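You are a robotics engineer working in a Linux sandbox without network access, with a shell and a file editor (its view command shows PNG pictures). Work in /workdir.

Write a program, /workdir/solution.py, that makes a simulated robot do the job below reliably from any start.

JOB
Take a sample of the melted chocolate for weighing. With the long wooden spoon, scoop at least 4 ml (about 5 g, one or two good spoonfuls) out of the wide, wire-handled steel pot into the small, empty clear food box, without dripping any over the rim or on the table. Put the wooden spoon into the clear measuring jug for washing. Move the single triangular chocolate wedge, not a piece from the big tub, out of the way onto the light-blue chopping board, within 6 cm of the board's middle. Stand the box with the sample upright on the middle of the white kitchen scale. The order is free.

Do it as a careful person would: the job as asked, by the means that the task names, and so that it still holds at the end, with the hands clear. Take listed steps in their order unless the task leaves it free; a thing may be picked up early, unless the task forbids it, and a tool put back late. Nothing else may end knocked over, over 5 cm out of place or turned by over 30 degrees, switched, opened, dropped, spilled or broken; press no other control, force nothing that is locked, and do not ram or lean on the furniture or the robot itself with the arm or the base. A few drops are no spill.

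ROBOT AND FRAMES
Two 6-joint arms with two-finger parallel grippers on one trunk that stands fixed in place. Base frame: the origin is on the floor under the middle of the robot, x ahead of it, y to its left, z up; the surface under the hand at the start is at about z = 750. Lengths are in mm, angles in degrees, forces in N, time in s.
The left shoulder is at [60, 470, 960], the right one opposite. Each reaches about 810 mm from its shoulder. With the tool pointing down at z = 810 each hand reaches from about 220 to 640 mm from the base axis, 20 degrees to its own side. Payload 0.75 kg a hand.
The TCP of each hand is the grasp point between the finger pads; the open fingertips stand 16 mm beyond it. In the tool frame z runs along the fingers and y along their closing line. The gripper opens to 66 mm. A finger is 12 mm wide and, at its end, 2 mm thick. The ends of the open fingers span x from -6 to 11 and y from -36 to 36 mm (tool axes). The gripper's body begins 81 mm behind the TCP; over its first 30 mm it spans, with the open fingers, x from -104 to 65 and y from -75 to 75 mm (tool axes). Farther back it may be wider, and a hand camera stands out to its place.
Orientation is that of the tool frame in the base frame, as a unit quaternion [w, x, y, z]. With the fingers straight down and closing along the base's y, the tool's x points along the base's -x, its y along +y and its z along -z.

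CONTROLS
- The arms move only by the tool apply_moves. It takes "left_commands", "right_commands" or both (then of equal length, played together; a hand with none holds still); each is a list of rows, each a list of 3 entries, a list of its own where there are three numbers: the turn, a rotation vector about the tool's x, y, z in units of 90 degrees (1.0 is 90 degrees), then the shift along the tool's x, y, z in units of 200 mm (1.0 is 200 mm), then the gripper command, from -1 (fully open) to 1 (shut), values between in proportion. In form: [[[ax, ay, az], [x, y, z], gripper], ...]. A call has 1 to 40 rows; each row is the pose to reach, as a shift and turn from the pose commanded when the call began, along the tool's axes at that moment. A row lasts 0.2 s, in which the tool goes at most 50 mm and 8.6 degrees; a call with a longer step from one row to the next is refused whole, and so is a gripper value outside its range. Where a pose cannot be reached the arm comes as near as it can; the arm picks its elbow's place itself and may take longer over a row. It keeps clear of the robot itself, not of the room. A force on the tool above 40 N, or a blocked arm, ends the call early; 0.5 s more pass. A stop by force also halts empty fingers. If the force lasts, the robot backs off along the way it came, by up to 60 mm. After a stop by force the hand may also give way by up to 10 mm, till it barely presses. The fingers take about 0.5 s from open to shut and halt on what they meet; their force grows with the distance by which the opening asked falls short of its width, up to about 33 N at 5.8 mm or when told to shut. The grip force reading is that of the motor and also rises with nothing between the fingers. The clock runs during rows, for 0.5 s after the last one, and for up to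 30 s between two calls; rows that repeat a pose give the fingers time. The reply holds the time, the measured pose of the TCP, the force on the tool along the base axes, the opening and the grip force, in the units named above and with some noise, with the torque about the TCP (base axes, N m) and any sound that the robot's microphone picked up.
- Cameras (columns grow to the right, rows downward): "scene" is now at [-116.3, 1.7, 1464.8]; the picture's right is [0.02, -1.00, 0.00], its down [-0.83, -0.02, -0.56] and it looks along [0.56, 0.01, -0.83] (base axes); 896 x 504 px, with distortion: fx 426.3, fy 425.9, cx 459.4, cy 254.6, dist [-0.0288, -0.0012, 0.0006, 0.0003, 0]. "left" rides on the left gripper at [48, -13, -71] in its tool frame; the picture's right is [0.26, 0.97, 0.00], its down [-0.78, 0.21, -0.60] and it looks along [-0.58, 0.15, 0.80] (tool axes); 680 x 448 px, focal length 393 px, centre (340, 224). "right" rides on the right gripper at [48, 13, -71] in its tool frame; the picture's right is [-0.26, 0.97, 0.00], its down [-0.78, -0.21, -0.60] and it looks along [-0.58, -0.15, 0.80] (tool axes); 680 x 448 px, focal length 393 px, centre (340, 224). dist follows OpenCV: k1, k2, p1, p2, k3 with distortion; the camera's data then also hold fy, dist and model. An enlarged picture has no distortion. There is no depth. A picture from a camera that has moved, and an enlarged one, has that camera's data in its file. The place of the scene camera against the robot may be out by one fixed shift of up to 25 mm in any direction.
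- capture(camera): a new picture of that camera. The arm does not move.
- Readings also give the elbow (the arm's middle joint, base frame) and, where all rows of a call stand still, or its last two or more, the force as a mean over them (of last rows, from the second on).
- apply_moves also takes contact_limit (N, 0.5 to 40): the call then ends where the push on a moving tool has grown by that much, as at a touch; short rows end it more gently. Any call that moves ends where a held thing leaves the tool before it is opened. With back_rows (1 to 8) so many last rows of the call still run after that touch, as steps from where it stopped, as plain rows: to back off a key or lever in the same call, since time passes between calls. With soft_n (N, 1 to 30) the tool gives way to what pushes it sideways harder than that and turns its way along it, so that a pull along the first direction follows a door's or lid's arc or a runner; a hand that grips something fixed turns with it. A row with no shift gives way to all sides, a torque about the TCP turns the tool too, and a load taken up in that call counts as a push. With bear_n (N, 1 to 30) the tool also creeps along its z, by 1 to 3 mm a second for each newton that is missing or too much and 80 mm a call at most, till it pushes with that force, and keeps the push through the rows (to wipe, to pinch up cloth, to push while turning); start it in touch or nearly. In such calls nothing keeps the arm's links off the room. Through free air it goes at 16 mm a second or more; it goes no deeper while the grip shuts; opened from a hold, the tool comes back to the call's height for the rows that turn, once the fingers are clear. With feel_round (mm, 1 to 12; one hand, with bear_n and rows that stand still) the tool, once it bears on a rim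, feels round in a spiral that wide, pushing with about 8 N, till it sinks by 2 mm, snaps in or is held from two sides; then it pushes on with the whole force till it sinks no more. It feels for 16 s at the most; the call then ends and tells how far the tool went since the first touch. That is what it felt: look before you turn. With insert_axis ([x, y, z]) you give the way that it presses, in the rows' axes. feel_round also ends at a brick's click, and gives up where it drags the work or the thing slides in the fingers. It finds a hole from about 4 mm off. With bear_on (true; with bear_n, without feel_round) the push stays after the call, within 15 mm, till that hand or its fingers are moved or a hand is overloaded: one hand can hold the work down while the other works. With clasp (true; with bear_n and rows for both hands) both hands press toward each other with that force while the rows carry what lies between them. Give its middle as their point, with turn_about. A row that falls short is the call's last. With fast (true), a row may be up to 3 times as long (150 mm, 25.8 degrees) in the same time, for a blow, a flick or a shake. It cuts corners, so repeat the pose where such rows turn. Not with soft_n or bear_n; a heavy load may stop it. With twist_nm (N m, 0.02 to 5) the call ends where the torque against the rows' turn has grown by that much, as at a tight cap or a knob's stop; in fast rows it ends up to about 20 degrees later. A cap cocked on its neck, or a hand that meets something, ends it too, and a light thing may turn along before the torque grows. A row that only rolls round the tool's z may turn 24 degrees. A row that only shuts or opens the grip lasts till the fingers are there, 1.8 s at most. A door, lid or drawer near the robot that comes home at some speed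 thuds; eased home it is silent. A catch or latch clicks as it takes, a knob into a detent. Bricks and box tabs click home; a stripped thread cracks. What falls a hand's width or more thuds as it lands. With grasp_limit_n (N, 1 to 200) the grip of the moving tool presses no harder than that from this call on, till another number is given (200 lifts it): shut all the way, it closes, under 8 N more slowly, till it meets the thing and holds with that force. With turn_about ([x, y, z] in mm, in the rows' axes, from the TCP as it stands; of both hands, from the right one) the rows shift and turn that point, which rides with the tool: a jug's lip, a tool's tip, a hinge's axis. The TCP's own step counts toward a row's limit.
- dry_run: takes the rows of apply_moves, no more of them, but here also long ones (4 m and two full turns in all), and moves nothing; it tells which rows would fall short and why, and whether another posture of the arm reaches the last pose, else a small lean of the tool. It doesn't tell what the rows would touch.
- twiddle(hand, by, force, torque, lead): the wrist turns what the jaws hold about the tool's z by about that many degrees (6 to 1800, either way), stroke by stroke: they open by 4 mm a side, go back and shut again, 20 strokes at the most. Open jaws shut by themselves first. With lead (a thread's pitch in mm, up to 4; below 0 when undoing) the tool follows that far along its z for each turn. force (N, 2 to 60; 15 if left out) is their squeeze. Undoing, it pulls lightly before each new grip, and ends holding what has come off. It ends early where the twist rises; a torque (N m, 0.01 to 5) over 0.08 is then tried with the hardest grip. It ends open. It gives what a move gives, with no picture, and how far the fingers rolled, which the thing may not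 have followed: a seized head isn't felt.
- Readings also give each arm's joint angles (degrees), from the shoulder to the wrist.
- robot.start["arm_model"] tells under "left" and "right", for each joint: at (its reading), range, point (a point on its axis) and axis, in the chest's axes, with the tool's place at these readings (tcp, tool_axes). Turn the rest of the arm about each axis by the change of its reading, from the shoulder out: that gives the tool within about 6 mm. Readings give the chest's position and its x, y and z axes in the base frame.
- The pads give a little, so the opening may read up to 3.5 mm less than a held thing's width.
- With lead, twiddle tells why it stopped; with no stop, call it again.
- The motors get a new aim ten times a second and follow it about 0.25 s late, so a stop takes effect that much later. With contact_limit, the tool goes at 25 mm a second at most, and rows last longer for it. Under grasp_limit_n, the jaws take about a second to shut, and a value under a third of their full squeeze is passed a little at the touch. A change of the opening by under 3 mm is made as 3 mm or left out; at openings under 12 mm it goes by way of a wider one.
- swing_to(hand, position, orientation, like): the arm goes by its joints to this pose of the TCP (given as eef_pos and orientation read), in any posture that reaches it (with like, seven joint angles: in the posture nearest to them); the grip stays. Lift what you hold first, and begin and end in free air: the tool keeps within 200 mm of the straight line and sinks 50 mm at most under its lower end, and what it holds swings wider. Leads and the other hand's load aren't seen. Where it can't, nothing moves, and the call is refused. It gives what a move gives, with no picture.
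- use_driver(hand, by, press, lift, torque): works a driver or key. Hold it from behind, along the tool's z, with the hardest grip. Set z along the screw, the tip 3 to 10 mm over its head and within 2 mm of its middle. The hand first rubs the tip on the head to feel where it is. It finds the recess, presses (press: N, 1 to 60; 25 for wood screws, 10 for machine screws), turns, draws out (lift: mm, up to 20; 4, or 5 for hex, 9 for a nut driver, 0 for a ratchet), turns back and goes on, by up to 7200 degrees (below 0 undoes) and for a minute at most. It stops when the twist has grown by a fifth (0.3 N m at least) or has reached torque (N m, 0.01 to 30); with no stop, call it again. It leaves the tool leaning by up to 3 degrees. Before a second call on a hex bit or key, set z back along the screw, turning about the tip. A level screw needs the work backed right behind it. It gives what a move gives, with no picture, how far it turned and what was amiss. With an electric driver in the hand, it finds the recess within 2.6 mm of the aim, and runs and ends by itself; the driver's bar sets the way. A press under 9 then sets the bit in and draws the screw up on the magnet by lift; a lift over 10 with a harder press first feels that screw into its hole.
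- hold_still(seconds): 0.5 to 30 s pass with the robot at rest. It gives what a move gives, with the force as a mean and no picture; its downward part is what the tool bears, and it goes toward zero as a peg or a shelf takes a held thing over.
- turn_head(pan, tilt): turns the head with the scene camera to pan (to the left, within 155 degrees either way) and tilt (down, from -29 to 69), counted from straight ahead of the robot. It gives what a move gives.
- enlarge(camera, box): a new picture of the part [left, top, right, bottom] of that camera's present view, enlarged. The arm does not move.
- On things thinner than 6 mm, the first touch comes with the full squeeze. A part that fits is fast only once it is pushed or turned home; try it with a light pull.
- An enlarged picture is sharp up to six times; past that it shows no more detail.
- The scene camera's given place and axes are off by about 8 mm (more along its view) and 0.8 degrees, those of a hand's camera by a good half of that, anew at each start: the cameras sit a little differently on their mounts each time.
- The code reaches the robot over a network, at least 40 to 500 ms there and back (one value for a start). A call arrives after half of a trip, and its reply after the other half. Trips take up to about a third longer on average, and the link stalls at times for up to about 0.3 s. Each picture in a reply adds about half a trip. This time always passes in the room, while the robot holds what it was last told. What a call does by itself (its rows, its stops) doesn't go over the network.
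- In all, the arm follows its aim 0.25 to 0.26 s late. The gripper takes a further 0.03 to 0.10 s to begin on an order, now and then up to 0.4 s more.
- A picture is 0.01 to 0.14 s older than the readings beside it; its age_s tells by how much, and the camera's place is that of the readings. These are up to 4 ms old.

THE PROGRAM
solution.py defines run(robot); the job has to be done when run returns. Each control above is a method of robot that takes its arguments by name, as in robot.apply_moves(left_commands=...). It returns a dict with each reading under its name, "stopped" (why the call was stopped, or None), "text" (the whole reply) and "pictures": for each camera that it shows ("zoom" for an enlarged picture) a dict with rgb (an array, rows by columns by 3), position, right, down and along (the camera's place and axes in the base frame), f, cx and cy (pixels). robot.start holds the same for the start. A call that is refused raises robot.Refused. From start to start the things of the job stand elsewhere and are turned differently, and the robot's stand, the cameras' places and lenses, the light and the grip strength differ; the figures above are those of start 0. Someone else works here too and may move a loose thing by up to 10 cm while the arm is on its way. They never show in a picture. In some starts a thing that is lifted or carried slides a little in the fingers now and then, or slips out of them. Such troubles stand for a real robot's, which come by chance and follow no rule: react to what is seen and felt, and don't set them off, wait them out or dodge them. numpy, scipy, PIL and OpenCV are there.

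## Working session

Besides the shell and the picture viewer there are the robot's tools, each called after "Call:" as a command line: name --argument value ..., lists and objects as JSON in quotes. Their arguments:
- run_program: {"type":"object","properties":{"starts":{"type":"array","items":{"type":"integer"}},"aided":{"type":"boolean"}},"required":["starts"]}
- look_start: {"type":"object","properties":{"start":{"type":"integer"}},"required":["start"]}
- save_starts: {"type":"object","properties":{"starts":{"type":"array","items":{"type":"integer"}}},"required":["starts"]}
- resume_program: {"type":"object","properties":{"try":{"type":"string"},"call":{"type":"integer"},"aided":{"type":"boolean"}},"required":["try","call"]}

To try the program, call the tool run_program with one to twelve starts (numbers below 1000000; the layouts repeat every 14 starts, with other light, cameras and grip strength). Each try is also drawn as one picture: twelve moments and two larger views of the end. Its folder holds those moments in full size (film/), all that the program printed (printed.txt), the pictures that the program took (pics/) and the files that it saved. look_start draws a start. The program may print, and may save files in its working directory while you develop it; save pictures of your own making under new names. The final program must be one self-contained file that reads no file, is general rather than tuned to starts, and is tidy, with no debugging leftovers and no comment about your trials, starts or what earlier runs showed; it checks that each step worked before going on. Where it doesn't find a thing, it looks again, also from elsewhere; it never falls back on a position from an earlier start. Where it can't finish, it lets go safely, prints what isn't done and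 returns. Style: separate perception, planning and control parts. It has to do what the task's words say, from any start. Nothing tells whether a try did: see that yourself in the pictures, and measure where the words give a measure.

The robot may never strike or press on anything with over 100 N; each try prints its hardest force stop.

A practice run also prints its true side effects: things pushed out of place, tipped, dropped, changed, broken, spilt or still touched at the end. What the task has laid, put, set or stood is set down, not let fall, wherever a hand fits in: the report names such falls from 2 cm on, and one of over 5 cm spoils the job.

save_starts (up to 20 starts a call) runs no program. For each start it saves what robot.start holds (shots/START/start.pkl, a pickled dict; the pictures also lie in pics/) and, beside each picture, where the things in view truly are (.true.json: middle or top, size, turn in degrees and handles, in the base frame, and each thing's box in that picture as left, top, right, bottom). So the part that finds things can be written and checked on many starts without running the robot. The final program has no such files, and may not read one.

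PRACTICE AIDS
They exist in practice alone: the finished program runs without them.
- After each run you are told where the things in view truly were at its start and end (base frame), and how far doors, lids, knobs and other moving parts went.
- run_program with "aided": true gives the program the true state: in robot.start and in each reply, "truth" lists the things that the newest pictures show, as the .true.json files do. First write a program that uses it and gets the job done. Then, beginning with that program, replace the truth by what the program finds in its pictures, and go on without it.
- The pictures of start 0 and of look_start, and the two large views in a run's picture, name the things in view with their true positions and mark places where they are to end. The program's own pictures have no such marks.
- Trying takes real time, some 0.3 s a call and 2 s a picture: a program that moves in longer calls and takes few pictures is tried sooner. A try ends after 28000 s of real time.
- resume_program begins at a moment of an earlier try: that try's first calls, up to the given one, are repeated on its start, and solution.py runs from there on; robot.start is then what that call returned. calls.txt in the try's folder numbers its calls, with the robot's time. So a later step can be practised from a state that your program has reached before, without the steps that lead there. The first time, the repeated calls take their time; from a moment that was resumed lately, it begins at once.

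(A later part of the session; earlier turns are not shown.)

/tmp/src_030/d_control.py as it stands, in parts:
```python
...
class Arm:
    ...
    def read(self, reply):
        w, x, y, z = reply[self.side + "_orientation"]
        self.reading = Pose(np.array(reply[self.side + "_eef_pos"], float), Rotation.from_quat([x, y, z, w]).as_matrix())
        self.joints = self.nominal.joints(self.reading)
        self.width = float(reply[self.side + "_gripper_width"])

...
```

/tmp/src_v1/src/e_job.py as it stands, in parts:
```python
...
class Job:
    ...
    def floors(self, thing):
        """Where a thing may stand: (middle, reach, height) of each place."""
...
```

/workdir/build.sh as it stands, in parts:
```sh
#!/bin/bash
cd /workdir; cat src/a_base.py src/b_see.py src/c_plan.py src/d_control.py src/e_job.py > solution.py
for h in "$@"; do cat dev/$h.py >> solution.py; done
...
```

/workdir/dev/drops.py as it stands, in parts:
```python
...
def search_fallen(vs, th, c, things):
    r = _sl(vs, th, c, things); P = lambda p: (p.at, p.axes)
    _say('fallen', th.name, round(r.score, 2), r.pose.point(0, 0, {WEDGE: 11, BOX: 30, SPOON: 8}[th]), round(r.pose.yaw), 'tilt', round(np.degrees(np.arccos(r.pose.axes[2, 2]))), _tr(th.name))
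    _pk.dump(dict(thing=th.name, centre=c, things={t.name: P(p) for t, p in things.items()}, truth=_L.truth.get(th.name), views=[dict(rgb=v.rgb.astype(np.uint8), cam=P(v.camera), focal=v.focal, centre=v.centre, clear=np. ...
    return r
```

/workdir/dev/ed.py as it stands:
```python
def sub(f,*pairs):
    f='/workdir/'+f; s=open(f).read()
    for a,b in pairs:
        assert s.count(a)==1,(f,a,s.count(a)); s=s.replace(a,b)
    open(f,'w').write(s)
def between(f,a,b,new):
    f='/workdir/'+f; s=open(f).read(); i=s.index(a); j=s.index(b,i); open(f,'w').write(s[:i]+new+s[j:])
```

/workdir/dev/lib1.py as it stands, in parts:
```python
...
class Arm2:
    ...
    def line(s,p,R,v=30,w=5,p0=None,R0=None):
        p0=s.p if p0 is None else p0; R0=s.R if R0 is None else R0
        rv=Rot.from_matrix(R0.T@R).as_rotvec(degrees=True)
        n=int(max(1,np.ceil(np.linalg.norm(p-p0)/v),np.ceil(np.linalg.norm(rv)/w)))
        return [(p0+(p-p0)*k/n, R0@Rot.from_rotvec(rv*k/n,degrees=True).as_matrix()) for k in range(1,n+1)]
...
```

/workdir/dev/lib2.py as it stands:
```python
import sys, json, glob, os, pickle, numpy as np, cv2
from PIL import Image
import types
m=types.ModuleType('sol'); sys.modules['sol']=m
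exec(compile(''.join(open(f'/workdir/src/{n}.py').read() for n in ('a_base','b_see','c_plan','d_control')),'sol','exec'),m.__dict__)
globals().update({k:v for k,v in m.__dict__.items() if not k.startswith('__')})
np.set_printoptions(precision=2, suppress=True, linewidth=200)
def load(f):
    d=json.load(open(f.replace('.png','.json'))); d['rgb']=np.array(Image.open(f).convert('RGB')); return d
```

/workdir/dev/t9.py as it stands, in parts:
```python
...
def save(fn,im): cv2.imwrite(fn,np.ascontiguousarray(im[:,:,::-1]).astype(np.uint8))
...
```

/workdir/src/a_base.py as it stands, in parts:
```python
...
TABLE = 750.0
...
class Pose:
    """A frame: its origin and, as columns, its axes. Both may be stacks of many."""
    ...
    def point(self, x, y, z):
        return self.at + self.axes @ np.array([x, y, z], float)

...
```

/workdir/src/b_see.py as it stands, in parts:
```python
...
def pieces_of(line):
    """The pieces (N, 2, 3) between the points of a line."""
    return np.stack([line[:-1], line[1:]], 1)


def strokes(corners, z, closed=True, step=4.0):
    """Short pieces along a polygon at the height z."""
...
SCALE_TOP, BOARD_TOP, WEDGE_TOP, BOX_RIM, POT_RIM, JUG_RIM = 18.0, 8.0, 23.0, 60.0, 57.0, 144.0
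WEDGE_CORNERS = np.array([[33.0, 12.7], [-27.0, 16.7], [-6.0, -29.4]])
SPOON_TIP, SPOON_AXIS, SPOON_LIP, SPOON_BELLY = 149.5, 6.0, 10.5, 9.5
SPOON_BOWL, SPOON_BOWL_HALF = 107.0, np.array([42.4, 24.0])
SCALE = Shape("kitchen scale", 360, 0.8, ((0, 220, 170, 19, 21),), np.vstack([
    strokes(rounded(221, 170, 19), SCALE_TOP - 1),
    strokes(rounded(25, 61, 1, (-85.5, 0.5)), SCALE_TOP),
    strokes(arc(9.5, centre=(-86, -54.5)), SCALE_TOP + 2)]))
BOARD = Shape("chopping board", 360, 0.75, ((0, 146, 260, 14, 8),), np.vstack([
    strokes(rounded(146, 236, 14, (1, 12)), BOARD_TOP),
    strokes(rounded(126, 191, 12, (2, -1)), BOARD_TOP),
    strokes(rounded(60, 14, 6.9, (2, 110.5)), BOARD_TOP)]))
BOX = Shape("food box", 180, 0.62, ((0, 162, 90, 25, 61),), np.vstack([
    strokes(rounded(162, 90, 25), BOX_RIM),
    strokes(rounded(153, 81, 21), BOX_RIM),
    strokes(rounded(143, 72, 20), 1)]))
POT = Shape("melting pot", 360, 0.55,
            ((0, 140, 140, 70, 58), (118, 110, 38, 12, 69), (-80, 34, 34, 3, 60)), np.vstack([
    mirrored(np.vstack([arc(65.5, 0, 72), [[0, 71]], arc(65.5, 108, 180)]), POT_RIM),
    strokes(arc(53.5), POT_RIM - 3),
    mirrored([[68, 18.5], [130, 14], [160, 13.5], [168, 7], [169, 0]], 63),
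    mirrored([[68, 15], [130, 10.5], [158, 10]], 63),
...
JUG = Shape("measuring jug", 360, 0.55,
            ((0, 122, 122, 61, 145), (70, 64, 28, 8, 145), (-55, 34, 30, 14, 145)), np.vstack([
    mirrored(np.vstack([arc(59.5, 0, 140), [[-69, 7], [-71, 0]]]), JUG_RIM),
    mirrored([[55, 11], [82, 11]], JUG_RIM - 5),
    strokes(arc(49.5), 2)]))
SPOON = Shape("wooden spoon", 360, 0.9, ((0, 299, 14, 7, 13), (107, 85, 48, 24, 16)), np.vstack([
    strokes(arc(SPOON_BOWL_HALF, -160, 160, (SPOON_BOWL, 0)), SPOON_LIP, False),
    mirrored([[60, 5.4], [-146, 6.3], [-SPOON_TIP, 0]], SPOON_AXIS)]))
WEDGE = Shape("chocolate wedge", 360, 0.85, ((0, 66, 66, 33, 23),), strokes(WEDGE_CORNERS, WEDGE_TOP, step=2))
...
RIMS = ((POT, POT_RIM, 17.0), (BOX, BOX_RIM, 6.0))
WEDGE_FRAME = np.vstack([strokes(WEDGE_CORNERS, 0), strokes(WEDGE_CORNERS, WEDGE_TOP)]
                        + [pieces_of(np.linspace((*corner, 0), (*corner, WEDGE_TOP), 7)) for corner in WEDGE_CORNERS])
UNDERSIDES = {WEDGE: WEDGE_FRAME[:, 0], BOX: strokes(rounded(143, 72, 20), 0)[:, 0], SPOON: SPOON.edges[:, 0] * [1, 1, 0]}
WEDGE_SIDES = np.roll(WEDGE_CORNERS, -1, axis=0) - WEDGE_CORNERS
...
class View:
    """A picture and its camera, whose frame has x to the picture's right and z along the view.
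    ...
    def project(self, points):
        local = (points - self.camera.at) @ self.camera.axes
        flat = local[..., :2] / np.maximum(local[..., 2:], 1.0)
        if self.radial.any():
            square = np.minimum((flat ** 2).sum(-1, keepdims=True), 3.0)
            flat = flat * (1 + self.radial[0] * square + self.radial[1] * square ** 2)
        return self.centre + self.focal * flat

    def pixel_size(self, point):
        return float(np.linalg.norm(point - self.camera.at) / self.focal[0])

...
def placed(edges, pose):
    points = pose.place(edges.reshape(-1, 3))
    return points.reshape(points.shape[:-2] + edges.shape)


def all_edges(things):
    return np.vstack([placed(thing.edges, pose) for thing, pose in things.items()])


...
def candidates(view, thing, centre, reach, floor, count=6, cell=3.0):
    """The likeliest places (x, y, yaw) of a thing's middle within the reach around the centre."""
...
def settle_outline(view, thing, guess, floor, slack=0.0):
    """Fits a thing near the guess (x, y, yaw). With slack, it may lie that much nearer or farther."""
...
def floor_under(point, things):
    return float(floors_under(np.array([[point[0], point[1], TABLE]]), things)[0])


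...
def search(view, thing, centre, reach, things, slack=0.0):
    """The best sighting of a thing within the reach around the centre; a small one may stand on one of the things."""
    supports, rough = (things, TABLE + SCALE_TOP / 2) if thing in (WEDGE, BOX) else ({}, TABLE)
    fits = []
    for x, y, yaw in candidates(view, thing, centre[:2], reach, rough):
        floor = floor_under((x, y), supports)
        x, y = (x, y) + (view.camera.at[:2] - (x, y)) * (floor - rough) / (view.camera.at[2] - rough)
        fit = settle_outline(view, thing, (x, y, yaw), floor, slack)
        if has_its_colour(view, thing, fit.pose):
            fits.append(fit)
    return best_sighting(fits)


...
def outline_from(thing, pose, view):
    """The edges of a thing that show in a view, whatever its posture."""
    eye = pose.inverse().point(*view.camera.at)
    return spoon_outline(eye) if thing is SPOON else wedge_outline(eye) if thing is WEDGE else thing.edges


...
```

```bash
cd /workdir; for s in 43 38 30 35 32 33; do echo == $s; grep -v "align\|mount\|find kit\|find chop\|find melt" runs/032_start$s/say.txt | cut -c1-260; done
```

```text
== 43
[11 11s] find chocolate wedge [427.3 294.2 768. ] 0 ([431.0, 293.0, 779.0], -90.0, 0)
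[20 36s] took chocolate wedge w 48.2 q [23. 44. 81.  7. 82. 16.] tool in thing [ 1.4 -7.5 18.5] z [-0.47, 0.03, -0.88] ([431.0, 291.0, 779.0], -90.0, 0)
[22 41s] TROUBLE Trouble('the left arm was stopped: stopped in row 13 (left hand): the held thing left the tool; the commanded pose is now the measured one') ['move_wedge', 'put', 'travel', '_follow', 'follow', 'follow_joints', 'send'] {'spoon': ([420.0, -180.
[34 72s] fallen chocolate wedge 0.79 [513.9 247.5 779.1] -21 tilt 1 ([516.0, 245.0, 779.0], -111.0, 0)
[35 72s] find chocolate wedge [531.6 254.2 750. ] -21 ([516.0, 245.0, 779.0], -111.0, 0)
[46 91s] TROUBLE Trouble('the chocolate wedge is not in the left hand') ['move_wedge', 'take', 'check_hold'] {'spoon': ([420.0, -180.0, 758.0], 0.0, 0), 'wedge': ([494.0, 245.0, 779.0], -136.0, 0), 'd box': ([461.0, 125.0, 780.0], -174.0, 0), 'g jug': ([475.0,
[48 95s]    >> left hand out of reach, approached as far as the arm can: row 1 (row 1: the arm can't take that pose from this posture; short by 0.0 mm and 4.0 degrees)
[60 124s] fallen chocolate wedge 0.85 [491.3 251.5 779.5] -45 tilt 1 ([490.0, 250.0, 779.0], -136.0, 0)
[61 124s] find chocolate wedge [492.5 251.3 768. ] -45 ([490.0, 250.0, 779.0], -136.0, 0)
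[71 143s] took chocolate wedge w 47.8 q [ 23.  29. 110.  36.  19. -60.] tool in thing [-5.1 -7.1 21.8] z [0.47, -0.03, -0.88] ([493.0, 251.0, 779.0], -136.0, 0)
[77 152s] DROPPED chocolate wedge
[77 152s] TROUBLE Trouble('dropped') ['move_wedge', 'put', 'travel', '_follow'] {'spoon': ([420.0, -180.0, 758.0], 0.0, 0), 'wedge': ([507.0, 243.0, 779.0], -137.0, 0), 'd box': ([461.0, 125.0, 780.0], -174.0, 0), 'g jug': ([475.0, -280.0, 822.0], 0.0, 0), 'g 
[87 180s] fallen chocolate wedge 0.83 [508.  244.4 779.2] -48 tilt 3 ([507.0, 243.0, 779.0], -137.0, 0)
[88 180s] find chocolate wedge [525.8 251.1 750. ] -47 ([507.0, 243.0, 779.0], -137.0, 0)
[100 214s] fallen chocolate wedge 0.83 [507.7 244.5 779.2] -48 tilt 3 ([507.0, 243.0, 779.0], -137.0, 0)
[101 214s] find chocolate wedge [525.7 251.1 750. ] -47 ([507.0, 243.0, 779.0], -137.0, 0)
[104 214s] end 455s real
== 38
[11 10s] find chocolate wedge [370.9 289.7 768. ] 0 ([381.0, 293.0, 779.0], -90.0, 0)
[20 36s] took chocolate wedge w 47.9 q [25. 37. 95.  9. 74. 15.] tool in thing [ 1.4 -7.5 19.5] z [-0.47, 0.03, -0.88] ([381.0, 290.0, 779.0], -90.0, 0)
[25 45s] DROPPED chocolate wedge
[25 45s] TROUBLE Trouble('dropped') ['move_wedge', 'put', 'travel', '_follow'] {'spoon': ([370.0, -180.0, 758.0], 0.0, 0), 'wedge': ([516.0, 234.0, 766.0], -18.0, 11), 'd box': ([324.0, 119.0, 780.0], 175.0, 0), 'g jug': ([457.0, -293.0, 822.0], -5.0, 0), 'g p
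[35 72s] fallen chocolate wedge 0.87 [498.4 223.6 764.2] 70 tilt 9 ([516.0, 234.0, 766.0], -18.0, 11)
[35 72s] find chocolate wedge [499.9 222.7 753.3] 70 ([516.0, 234.0, 766.0], -18.0, 11)
[45 92s] took chocolate wedge w 47.9 q [  18.   43.   86.   38.   51. -124.] tool in thing [-3.9 -7.2 22.7] z [-0.47, 0.03, -0.88] ([517.0, 234.0, 766.0], -18.0, 11)
[51 99s] DROPPED chocolate wedge
[51 99s] TROUBLE Trouble('dropped') ['move_wedge', 'put', 'travel', '_follow'] {'spoon': ([370.0, -180.0, 758.0], 0.0, 0), 'wedge': ([506.0, 231.0, 761.0], -27.0, 0), 'd box': ([324.0, 119.0, 780.0], 175.0, 0), 'g jug': ([457.0, -293.0, 822.0], -5.0, 0), 'g po
[61 129s] fallen chocolate wedge 0.79 [488.4 220.6 761.9] 63 tilt 2 ([506.0, 231.0, 761.0], -27.0, 0)
[62 129s] find chocolate wedge [490.  220.7 750. ] 63 ([506.0, 231.0, 761.0], -27.0, 0)
[72 148s] took chocolate wedge w 50.8 q [ 26.  37.  95.  19.  36. -61.] tool in thing [-10.2   0.4  22.8] z [-0.21, -0.23, -0.95] ([509.0, 232.0, 761.0], -27.0, 0)
[80 158s] set down [585.3 207.3 758. ] was ([597.0, 220.0, 792.0], -15.0, 1)
[83 162s] find chocolate wedge [585.5 209.  758. ] 75 ([603.0, 221.0, 769.0], -15.0, 0)
[83 162s] PLACED
[86 162s] end 371s real
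== 30
[11 12s] find chocolate wedge [390.6 296.8 768. ] 1 ([381.0, 293.0, 779.0], -90.0, 0)
[20 42s] took chocolate wedge w 48.1 q [25. 38. 94.  8. 76. 19.] tool in thing [ 1.4 -7.5 18. ] z [-0.47, 0.03, -0.88] ([381.0, 292.0, 779.0], -90.0, 0)
[25 52s] DROPPED chocolate wedge
[25 52s] TROUBLE Trouble('dropped') ['move_wedge', 'put', 'travel', '_follow'] {'spoon': ([370.0, -180.0, 758.0], 0.0, 0), 'wedge': ([523.0, 241.0, 767.0], -5.0, 14), 'd box': ([306.0, 94.0, 780.0], 2.0, 0), 'g jug': ([425.0, -280.0, 822.0], 0.0, 0), 'g pot': 
[35 83s] fallen chocolate wedge 0.63 [530.4 236.5 764.4] 89 tilt 11 ([523.0, 241.0, 767.0], -5.0, 14)
[44 109s] TROUBLE Trouble('the chocolate wedge is not to be seen') ['wedge_is_placed', 'find'] {'spoon': ([370.0, -180.0, 758.0], 0.0, 0), 'wedge': ([523.0, 241.0, 767.0], -5.0, 14), 'd box': ([306.0, 94.0, 780.0], 2.0, 0), 'g jug': ([425.0, -280.0, 822.0], 0.
[51 132s] fallen chocolate wedge 0.64 [530.7 235.9 764.4] 87 tilt 11 ([523.0, 241.0, 767.0], -5.0, 14)
[51 132s] find chocolate wedge [532.8 235.4 753.7] 87 ([523.0, 241.0, 767.0], -5.0, 14)
[60 153s] took chocolate wedge w 48.1 q [  18.   41.   91.   41.   41. -112.] tool in thing [-3.9 -7.2 22.4] z [-0.47, 0.03, -0.88] ([525.0, 240.0, 767.0], -4.0, 14)
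[66 161s] DROPPED chocolate wedge
[66 161s] TROUBLE Trouble('dropped') ['move_wedge', 'put', 'travel', '_follow'] {'spoon': ([370.0, -180.0, 758.0], 0.0, 0), 'wedge': ([518.0, 241.0, 766.0], -2.0, 11), 'd box': ([306.0, 94.0, 780.0], 2.0, 0), 'g jug': ([425.0, -280.0, 822.0], 0.0, 0), 'g pot':
[76 194s] fallen chocolate wedge 0.71 [524.3 236.1 764.5] 89 tilt 9 ([518.0, 241.0, 766.0], -2.0, 11)
[76 194s] find chocolate wedge [526.  236.1 753.7] 89 ([518.0, 241.0, 766.0], -2.0, 11)
[85 215s] took chocolate wedge w 48.1 q [  19.   40.   91.   37.   41. -106.] tool in thing [-3.9 -7.2 21.5] z [-0.47, 0.03, -0.88] ([519.0, 241.0, 766.0], -2.0, 11)
[93 230s] set down [613.7 214.9 758. ] was ([604.0, 227.0, 803.0], 45.0, 3)
[96 235s] find chocolate wedge [617.9 215.2 758. ] 136 ([604.0, 225.0, 769.0], 44.0, 0)
[96 235s] PLACED
[99 235s] end 486s real
== 35
[11 13s] find chocolate wedge [383.1 301.6 768. ] 0 ([381.0, 293.0, 779.0], -90.0, 0)
[20 44s] took chocolate wedge w 48.2 q [24. 38. 94.  9. 76. 15.] tool in thing [ 1.4 -7.5 17.9] z [-0.47, 0.03, -0.88] ([381.0, 292.0, 779.0], -90.0, 0)
[25 54s] DROPPED chocolate wedge
[25 54s] TROUBLE Trouble('dropped') ['move_wedge', 'put', 'travel', '_follow'] {'spoon': ([292.0, -181.0, 758.0], -88.0, 0), 'wedge': ([502.0, 249.0, 760.0], -90.0, 94), 'd box': ([384.0, 112.0, 780.0], 165.0, 0), 'g jug': ([425.0, -280.0, 822.0], 0.0, 0), 'g 
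[35 84s] fallen chocolate wedge 0.38 [494.8 249.9 768.7] -31 tilt 25 ([502.0, 249.0, 760.0], -90.0, 94)
[44 112s] TROUBLE Trouble('the chocolate wedge is not to be seen') ['wedge_is_placed', 'find'] {'spoon': ([292.0, -181.0, 758.0], -88.0, 0), 'wedge': ([502.0, 249.0, 760.0], -90.0, 94), 'd box': ([384.0, 112.0, 780.0], 165.0, 0), 'g jug': ([425.0, -280.0, 822.
[51 135s] fallen chocolate wedge 0.41 [496.1 248.7 771.4] 109 tilt 21 ([502.0, 249.0, 760.0], -90.0, 94)
[60 163s] TROUBLE Trouble('the chocolate wedge is not to be seen') ['wedge_is_placed', 'find'] {'spoon': ([292.0, -181.0, 758.0], -88.0, 0), 'wedge': ([502.0, 249.0, 760.0], -90.0, 94), 'd box': ([384.0, 112.0, 780.0], 165.0, 0), 'g jug': ([425.0, -280.0, 822.
[67 186s] fallen chocolate wedge 0.38 [495.1 249.9 768.8] -31 tilt 26 ([502.0, 249.0, 760.0], -90.0, 94)
[76 214s] TROUBLE Trouble('the chocolate wedge is not to be seen') ['wedge_is_placed', 'find'] {'spoon': ([292.0, -181.0, 758.0], -88.0, 0), 'wedge': ([502.0, 249.0, 760.0], -90.0, 94), 'd box': ([384.0, 112.0, 780.0], 165.0, 0), 'g jug': ([425.0, -280.0, 822.
[83 234s] fallen chocolate wedge 0.35 [486.1 250.8 767.3] 81 tilt 81 ([502.0, 249.0, 760.0], -90.0, 94)
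[92 261s] TROUBLE Trouble('the chocolate wedge is not to be seen') ['wedge_is_placed', 'find'] {'spoon': ([292.0, -181.0, 758.0], -88.0, 0), 'wedge': ([502.0, 249.0, 760.0], -90.0, 94), 'd box': ([384.0, 112.0, 780.0], 165.0, 0), 'g jug': ([425.0, -280.0, 822.
[97 261s] end 543s real
== 32
[11 11s] find chocolate wedge [357.5 299.3 768. ] 0 ([381.0, 293.0, 779.0], -90.0, 0)
[20 39s] took chocolate wedge w 48.0 q [25. 38. 92.  8. 78. 15.] tool in thing [ 1.4 -7.5 17.6] z [-0.47, 0.03, -0.88] ([381.0, 291.0, 779.0], -90.0, 0)
[25 47s] DROPPED chocolate wedge
[25 47s] TROUBLE Trouble('dropped') ['move_wedge', 'put', 'travel', '_follow'] {'spoon': ([370.0, -180.0, 758.0], 0.0, 0), 'wedge': ([508.0, 255.0, 760.0], -92.0, 94), 'd box': ([330.0, 105.0, 780.0], 165.0, 0), 'g jug': ([425.0, -280.0, 822.0], 0.0, 0), 'g po
[35 76s] fallen chocolate wedge 0.76 [487.8 258.5 766.6] 91 tilt 83 ([508.0, 255.0, 760.0], -92.0, 94)
[35 76s] find chocolate wedge [498.8 258.5 765.3] 91 ([508.0, 255.0, 760.0], -92.0, 94)
[46 97s] took chocolate wedge w 21.7 q [ 22.  45.  75.  10.  65. -76.] tool in thing [ -0.9 -10.4  11.8] z [-0.11, 0.99, -0.0] ([509.0, 255.0, 760.0], -92.0, 93)
[52 105s] DROPPED chocolate wedge
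[52 105s] TROUBLE Trouble('dropped') ['move_wedge', 'put', 'travel', '_follow'] {'spoon': ([370.0, -180.0, 758.0], 0.0, 0), 'wedge': ([507.0, 260.0, 760.0], -85.0, 94), 'd box': ([330.0, 105.0, 780.0], 165.0, 0), 'g jug': ([425.0, -280.0, 822.0], 0.0, 0), 'g p
[62 134s] fallen chocolate wedge 0.0 [471.5 261.5 769.6] -130 tilt 15 ([507.0, 260.0, 760.0], -85.0, 94)
[71 160s] TROUBLE Trouble('the chocolate wedge is not to be seen') ['wedge_is_placed', 'find'] {'spoon': ([370.0, -180.0, 758.0], 0.0, 0), 'wedge': ([507.0, 260.0, 760.0], -85.0, 94), 'd box': ([330.0, 105.0, 780.0], 165.0, 0), 'g jug': ([425.0, -280.0, 822.0]
[78 181s] fallen chocolate wedge 0.84 [485.  263.6 766.9] 103 tilt 96 ([507.0, 260.0, 760.0], -85.0, 94)
[78 181s] find chocolate wedge [474.1 262.3 768.1] 103 ([507.0, 260.0, 760.0], -85.0, 94)
[90 203s] took chocolate wedge w 21.7 q [ 21.  44.  79.  10.  61. -70.] tool in thing [-7.2  6.5 10.6] z [0.6, -0.8, -0.0] ([508.0, 260.0, 760.0], -84.0, 92)
[98 217s] set down [568.1 208.3 773.6] was ([600.0, 218.0, 804.0], -26.0, 87)
[105 238s] fallen chocolate wedge 0.36 [556.9 223.6 769.5] -26 tilt 2 ([597.0, 215.0, 768.0], -33.0, 94)
[114 263s] TROUBLE Trouble('the chocolate wedge is not to be seen') ['wedge_is_placed', 'find'] {'spoon': ([370.0, -180.0, 758.0], 0.0, 0), 'wedge': ([597.0, 215.0, 768.0], -33.0, 94), 'd box': ([330.0, 105.0, 780.0], 165.0, 0), 'g jug': ([425.0, -280.0, 822.0
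[119 263s] end 566s real
== 33
[11 11s] find chocolate wedge [376.6 301.3 768. ] 0 ([381.0, 293.0, 779.0], -90.0, 0)
[20 35s] took chocolate wedge w 48.3 q [24. 37. 95. 11. 75. 16.] tool in thing [ 1.4 -7.5 18.9] z [-0.47, 0.03, -0.88] ([381.0, 291.0, 779.0], -89.0, 0)
[25 43s] DROPPED chocolate wedge
[25 43s] TROUBLE Trouble('dropped') ['move_wedge', 'put', 'travel', '_follow'] {'spoon': ([431.0, -148.0, 758.0], 0.0, 0), 'wedge': ([503.0, 255.0, 760.0], -87.0, 94), 'd box': ([380.0, 120.0, 780.0], 0.0, 0), 'g jug': ([416.0, -288.0, 822.0], -177.0, 0), 'g p
[35 70s] fallen chocolate wedge 0.49 [501.5 258.1 769.5] -82 tilt 88 ([503.0, 255.0, 760.0], -87.0, 94)
[44 93s] TROUBLE Trouble('the chocolate wedge is not to be seen') ['wedge_is_placed', 'find'] {'spoon': ([431.0, -148.0, 758.0], 0.0, 0), 'wedge': ([503.0, 255.0, 760.0], -87.0, 94), 'd box': ([380.0, 120.0, 780.0], 0.0, 0), 'g jug': ([416.0, -288.0, 822.0], -
[51 113s] fallen chocolate wedge 0.42 [484.  258.2 773.1] -136 tilt 21 ([503.0, 255.0, 760.0], -87.0, 94)
[60 137s] TROUBLE Trouble('the chocolate wedge is not to be seen') ['wedge_is_placed', 'find'] {'spoon': ([431.0, -148.0, 758.0], 0.0, 0), 'wedge': ([503.0, 255.0, 760.0], -87.0, 94), 'd box': ([380.0, 120.0, 780.0], 0.0, 0), 'g jug': ([416.0, -288.0, 822.0], 
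[67 157s] fallen chocolate wedge 0.42 [484.2 258.1 772.9] -135 tilt 21 ([503.0, 255.0, 760.0], -87.0, 94)
[76 180s] TROUBLE Trouble('the chocolate wedge is not to be seen') ['wedge_is_placed', 'find'] {'spoon': ([431.0, -148.0, 758.0], 0.0, 0), 'wedge': ([503.0, 255.0, 760.0], -87.0, 94), 'd box': ([380.0, 120.0, 780.0], 0.0, 0), 'g jug': ([416.0, -288.0, 822.0], 
[83 198s] fallen chocolate wedge 0.71 [500.5 259.6 767.4] 102 tilt 96 ([503.0, 255.0, 760.0], -87.0, 94)
[83 198s] find chocolate wedge [489.6 258.5 768.5] 102 ([503.0, 255.0, 760.0], -87.0, 94)
[86 198s] end 423s real
```

```bash
cd /workdir; export OMP_NUM_THREADS=1; cat > dev/tfall.py <<'EOF'
exec(open('/workdir/dev/lib2.py').read()); import time
TH={t.name:t for t in (SCALE,BOARD,BOX,POT,JUG,SPOON,WEDGE)}
def loadf(f):
    d=pickle.load(open(f,'rb')); vs=[]
    for w in d['views']:
        v=View(dict(rgb=w['rgb'],position=w['cam'][0],right=w['cam'][1][:,0],down=w['cam'][1][:,1],along=w['cam'][1][:,2],f=w['focal'][0],fy=w['focal'][1],cx=w['centre'][0],cy=w['centre'][1]))
        v.clear=np.unpackbits(w['clear'])[:v.clear.size].reshape(v.clear.shape).astype(np.float32); vs.append(v)
    return vs,TH[d['thing']],d['centre'],{TH[k]:Pose(*p) for k,p in d['things'].items()},d['truth']
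def crop(v,thing,pose,things,p,half=55,size=240):
    im=v.rgb.astype(np.uint8).copy()
    for e,col in ((placed(outline_from(thing,pose,v),pose),(0,255,0)),(all_edges(things),(255,0,255))):
        for a,b in v.project(e.reshape(-1,3)).reshape(-1,2,2):
            if np.abs([a,b]).max()<5000: cv2.line(im,tuple((a*16).astype(int).tolist()),tuple((b*16).astype(int).tolist()),col,1,cv2.LINE_AA,4)
    q=v.project(p).astype(int); r=int(half/v.pixel_size(p))
    return cv2.resize(cv2.copyMakeBorder(im,900,900,900,900,0)[q[1]+900-r:q[1]+900+r,q[0]+900-r:q[0]+900+r],(size,size),interpolation=cv2.INTER_CUBIC)
if __name__=='__main__':
    ims=[]
    for f in sys.argv[1:]:
        vs,th,c,things,tr=loadf(f); t0=time.time(); s=search_fallen(vs,th,c,things)
        mid=s.pose.point(0,0,{WEDGE:11,BOX:30,SPOON:8}[th])
        print(f[-26:],f'{s.score:.2f}',mid.round(),round(s.pose.yaw),'tilt',round(np.degrees(np.arccos(s.pose.axes[2,2]))),'| true',tr['centre'],tr['yaw'],tr['tilt'],f'{time.time()-t0:.1f}s',flush=True)
        h={WEDGE:55,BOX:120,SPOON:190}[th]
        ims.append(np.vstack([crop(v,th,s.pose,things,mid,h) for v in (vs*2)[:2]]))
    n=8; ims+=[ims[0]*0]*(-len(ims)%n if len(ims)>n else 0)
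    Image.fromarray(np.vstack([np.hstack(ims[k:k+n]) for k in range(0,len(ims),n)])).save('/tmp/m.png')
EOF
ls runs/032*/fallen*; python3 dev/tfall.py runs/032_start{43/fallen_034,30/fallen_035,35/fallen_035,32/fallen_035,32/fallen_062,32/fallen_105,33/fallen_035,33/fallen_051}.pkl
```

```text
runs/032_start30/fallen_035.pkl
runs/032_start30/fallen_051.pkl
runs/032_start30/fallen_076.pkl
runs/032_start32/fallen_035.pkl
runs/032_start32/fallen_062.pkl
runs/032_start32/fallen_078.pkl
runs/032_start32/fallen_105.pkl
runs/032_start33/fallen_035.pkl
runs/032_start33/fallen_051.pkl
runs/032_start33/fallen_067.pkl
runs/032_start33/fallen_083.pkl
runs/032_start35/fallen_035.pkl
runs/032_start35/fallen_051.pkl
runs/032_start35/fallen_067.pkl
runs/032_start35/fallen_083.pkl
runs/032_start38/fallen_035.pkl
runs/032_start38/fallen_061.pkl
runs/032_start43/fallen_034.pkl
runs/032_start43/fallen_060.pkl
runs/032_start43/fallen_087.pkl
runs/032_start43/fallen_100.pkl
032_start43/fallen_034.pkl 0.79 [514. 247. 779.] -21 tilt 1 | true [516.0, 245.0, 779.0] -111.0 0 3.5s
032_start30/fallen_035.pkl 0.63 [530. 236. 764.] 89 tilt 11 | true [523.0, 241.0, 767.0] -5.0 14 2.9s
032_start35/fallen_035.pkl 0.38 [495. 250. 769.] -31 tilt 25 | true [502.0, 249.0, 760.0] -90.0 94 2.8s
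032_start32/fallen_035.pkl 0.76 [488. 258. 767.] 91 tilt 83 | true [508.0, 255.0, 760.0] -92.0 94 2.9s
032_start32/fallen_062.pkl 0.00 [472. 261. 770.] -130 tilt 15 | true [507.0, 260.0, 760.0] -85.0 94 2.7s
032_start32/fallen_105.pkl 0.36 [557. 224. 770.] -26 tilt 2 | true [597.0, 215.0, 768.0] -33.0 94 2.6s
032_start33/fallen_035.pkl 0.49 [502. 258. 769.] -82 tilt 88 | true [503.0, 255.0, 760.0] -87.0 94 2.9s
032_start33/fallen_051.pkl 0.42 [484. 258. 773.] -136 tilt 21 | true [503.0, 255.0, 760.0] -87.0 94 2.8s
```

View /tmp/m.png

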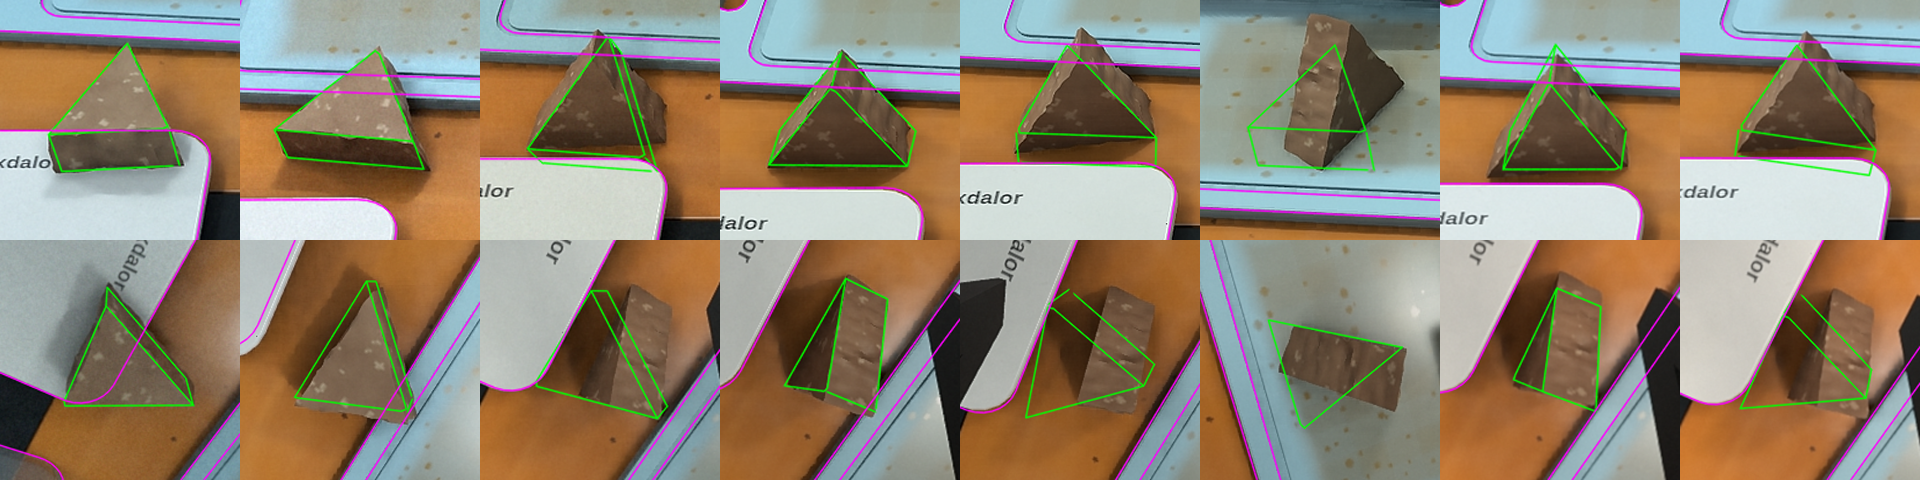

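```bash
cd /workdir; python3 - <<'EOF'
import pickle
s,rec=pickle.load(open('runs/032_start43/calls.pkl','rb'))
last=None
for i,(k,kw,r) in enumerate(rec):
    t=[(x['centre'],x['yaw']) for x in r.get('truth',[]) if x['name']=='kitchen scale' and 'centre' in x]
    if t and t!=last: print(i+1,k,r.get('time_s'),t); last=t
EOF
sed -n 18,24p runs/032_start43/log.txt | cut -c1-250
```

```text
1 capture None [([410.0, 300.0, 759.0], -90.0)]
44 apply_moves 88.3 [([410.0, 299.0, 760.0], -90.0)]
45 apply_moves 89.5 [([409.0, 298.0, 762.0], -89.0)]
46 apply_moves 91.3 [([393.0, 259.0, 759.0], -65.0)]
47 apply_moves 92.4 [([393.0, 259.0, 759.0], -64.0)]
48 apply_moves 94.6 [([393.0, 259.0, 759.0], -65.0)]
49 apply_moves 96.7 [([390.0, 262.0, 759.0], -63.0)]
36 80.5 apply_moves left rows 16 {} p [481.5, 272.7, 860.4] F [-13.4, 7.3, 2.5] w 65.9 0.0  | 
39 83.2 apply_moves left rows 5 {} p [506.6, 250.0, 829.4] F [-15.0, 8.2, 3.1] w 65.9 0.0  | 
41 85.0 apply_moves left rows 3 {} p [512.6, 248.7, 806.6] F [-14.1, 7.7, 4.3] w 65.9 0.1  | 
43 87.3 apply_moves left rows 5 {} p [521.7, 242.1, 785.9] F [-16.1, 8.9, 14.5] w 65.9 0.0  | 
44 88.3 apply_moves left rows 2 {} p [523.7, 241.3, 785.4] F [-17.2, 9.3, 15.0] w 65.9 0.1  | 
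45 89.5 apply_moves left rows 2 {} p [523.8, 240.8, 784.7] F [-6.9, 2.5, 18.3] w 65.9 0.1  | 
46 91.3 apply_moves left rows 4 {} p [522.3, 235.0, 785.3] F [-0.5, -5.5, 19.6] w 16.2 25.7  | 
```

```bash
cd /workdir; export OMP_NUM_THREADS=1; cat > /tmp/e.py <<'EOF'
exec(open('/workdir/dev/ed.py').read())
sub('src/b_see.py',
("""WEDGE_FRAME = np.vstack([strokes(WEDGE_CORNERS, 0), strokes(WEDGE_CORNERS, WEDGE_TOP)]
                        + [pieces_of(np.linspace((*corner, 0), (*corner, WEDGE_TOP), 7)) for corner in WEDGE_CORNERS])
""","""WEDGE_FRAME = np.vstack([strokes(WEDGE_FOOT, 0), strokes(WEDGE_CORNERS, WEDGE_TOP)] + [
    pieces_of(np.linspace((*foot, 0), (*corner, WEDGE_TOP), 7)) for foot, corner in zip(WEDGE_FOOT, WEDGE_CORNERS)])
"""),
("SPOON_TIP, SPOON_AXIS,","WEDGE_FOOT = WEDGE_CORNERS * 1.12\nSPOON_TIP, SPOON_AXIS,"),
("""    supports, rough = (things, TABLE + SCALE_TOP / 2) if thing in (WEDGE, BOX) else ({}, TABLE)
    fits = []
    for x, y, yaw in candidates(view, thing, centre[:2], reach, rough):
        floor = floor_under((x, y), supports)
        x, y = (x, y) + (view.camera.at[:2] - (x, y)) * (floor - rough) / (view.camera.at[2] - rough)
        fit = settle_outline(view, thing, (x, y, yaw), floor, slack)
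""","""    floors = TABLE + np.array([SCALE_TOP, BOARD_TOP, 0] if thing in (WEDGE, BOX) else [0])
    rough, fits = floors.mean(), []
    for *place, yaw in candidates(view, thing, centre[:2], reach, rough):
        for floor in floors:
            spot = place + (view.camera.at[:2] - place) * (floor - rough) / (view.camera.at[2] - rough)
            if floor_under(spot, things) >= floor:
                break
        fit = settle_outline(view, thing, (*spot, yaw), floor, slack)
"""))
EOF
python3 /tmp/e.py; ./build.sh
for k in 1.1 1.18; do sed -i "s/^WEDGE_FOOT = .*/WEDGE_FOOT = WEDGE_CORNERS * $k/" src/b_see.py; echo $k; python3 dev/tfall.py runs/032_start{43/fallen_034,30/fallen_035,35/fallen_035,32/fallen_035,32/fallen_062,32/fallen_105,33/fallen_035,33/fallen_051}.pkl; done
```

```text
1.1
032_start43/fallen_034.pkl 0.95 [515. 248. 779.] -21 tilt 1 | true [516.0, 245.0, 779.0] -111.0 0 3.9s
032_start30/fallen_035.pkl 0.62 [531. 236. 765.] 87 tilt 15 | true [523.0, 241.0, 767.0] -5.0 14 3.1s
032_start35/fallen_035.pkl 0.76 [507. 253. 768.] 94 tilt 91 | true [502.0, 249.0, 760.0] -90.0 94 3.1s
032_start32/fallen_035.pkl 0.95 [487. 259. 767.] 95 tilt 94 | true [508.0, 255.0, 760.0] -92.0 94 3.1s
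032_start32/fallen_062.pkl 0.99 [486. 263. 767.] 102 tilt 93 | true [507.0, 260.0, 760.0] -85.0 94 3.1s
032_start32/fallen_105.pkl 0.00 [553. 225. 771.] 101 tilt 5 | true [597.0, 215.0, 768.0] -33.0 94 3.0s
032_start33/fallen_035.pkl 0.87 [501. 260. 767.] 100 tilt 94 | true [503.0, 255.0, 760.0] -87.0 94 3.3s
032_start33/fallen_051.pkl 0.90 [501. 260. 767.] 100 tilt 94 | true [503.0, 255.0, 760.0] -87.0 94 3.2s
1.18
032_start43/fallen_034.pkl 0.80 [514. 247. 780.] -21 tilt 2 | true [516.0, 245.0, 779.0] -111.0 0 3.7s
032_start30/fallen_035.pkl 0.45 [530. 234. 767.] 86 tilt 18 | true [523.0, 241.0, 767.0] -5.0 14 3.0s
032_start35/fallen_035.pkl 0.70 [507. 253. 769.] 95 tilt 91 | true [502.0, 249.0, 760.0] -90.0 94 3.0s
032_start32/fallen_035.pkl 0.67 [487. 258. 768.] 95 tilt 93 | true [508.0, 255.0, 760.0] -92.0 94 3.0s
032_start32/fallen_062.pkl 0.79 [486. 263. 768.] 103 tilt 94 | true [507.0, 260.0, 760.0] -85.0 94 3.2s
032_start32/fallen_105.pkl 0.69 [575. 212. 778.] 143 tilt 79 | true [597.0, 215.0, 768.0] -33.0 94 3.0s
032_start33/fallen_035.pkl 0.44 [484. 257. 774.] -138 tilt 20 | true [503.0, 255.0, 760.0] -87.0 94 3.5s
032_start33/fallen_051.pkl 0.66 [500. 259. 768.] 100 tilt 93 | true [503.0, 255.0, 760.0] -87.0 94 3.5s
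```

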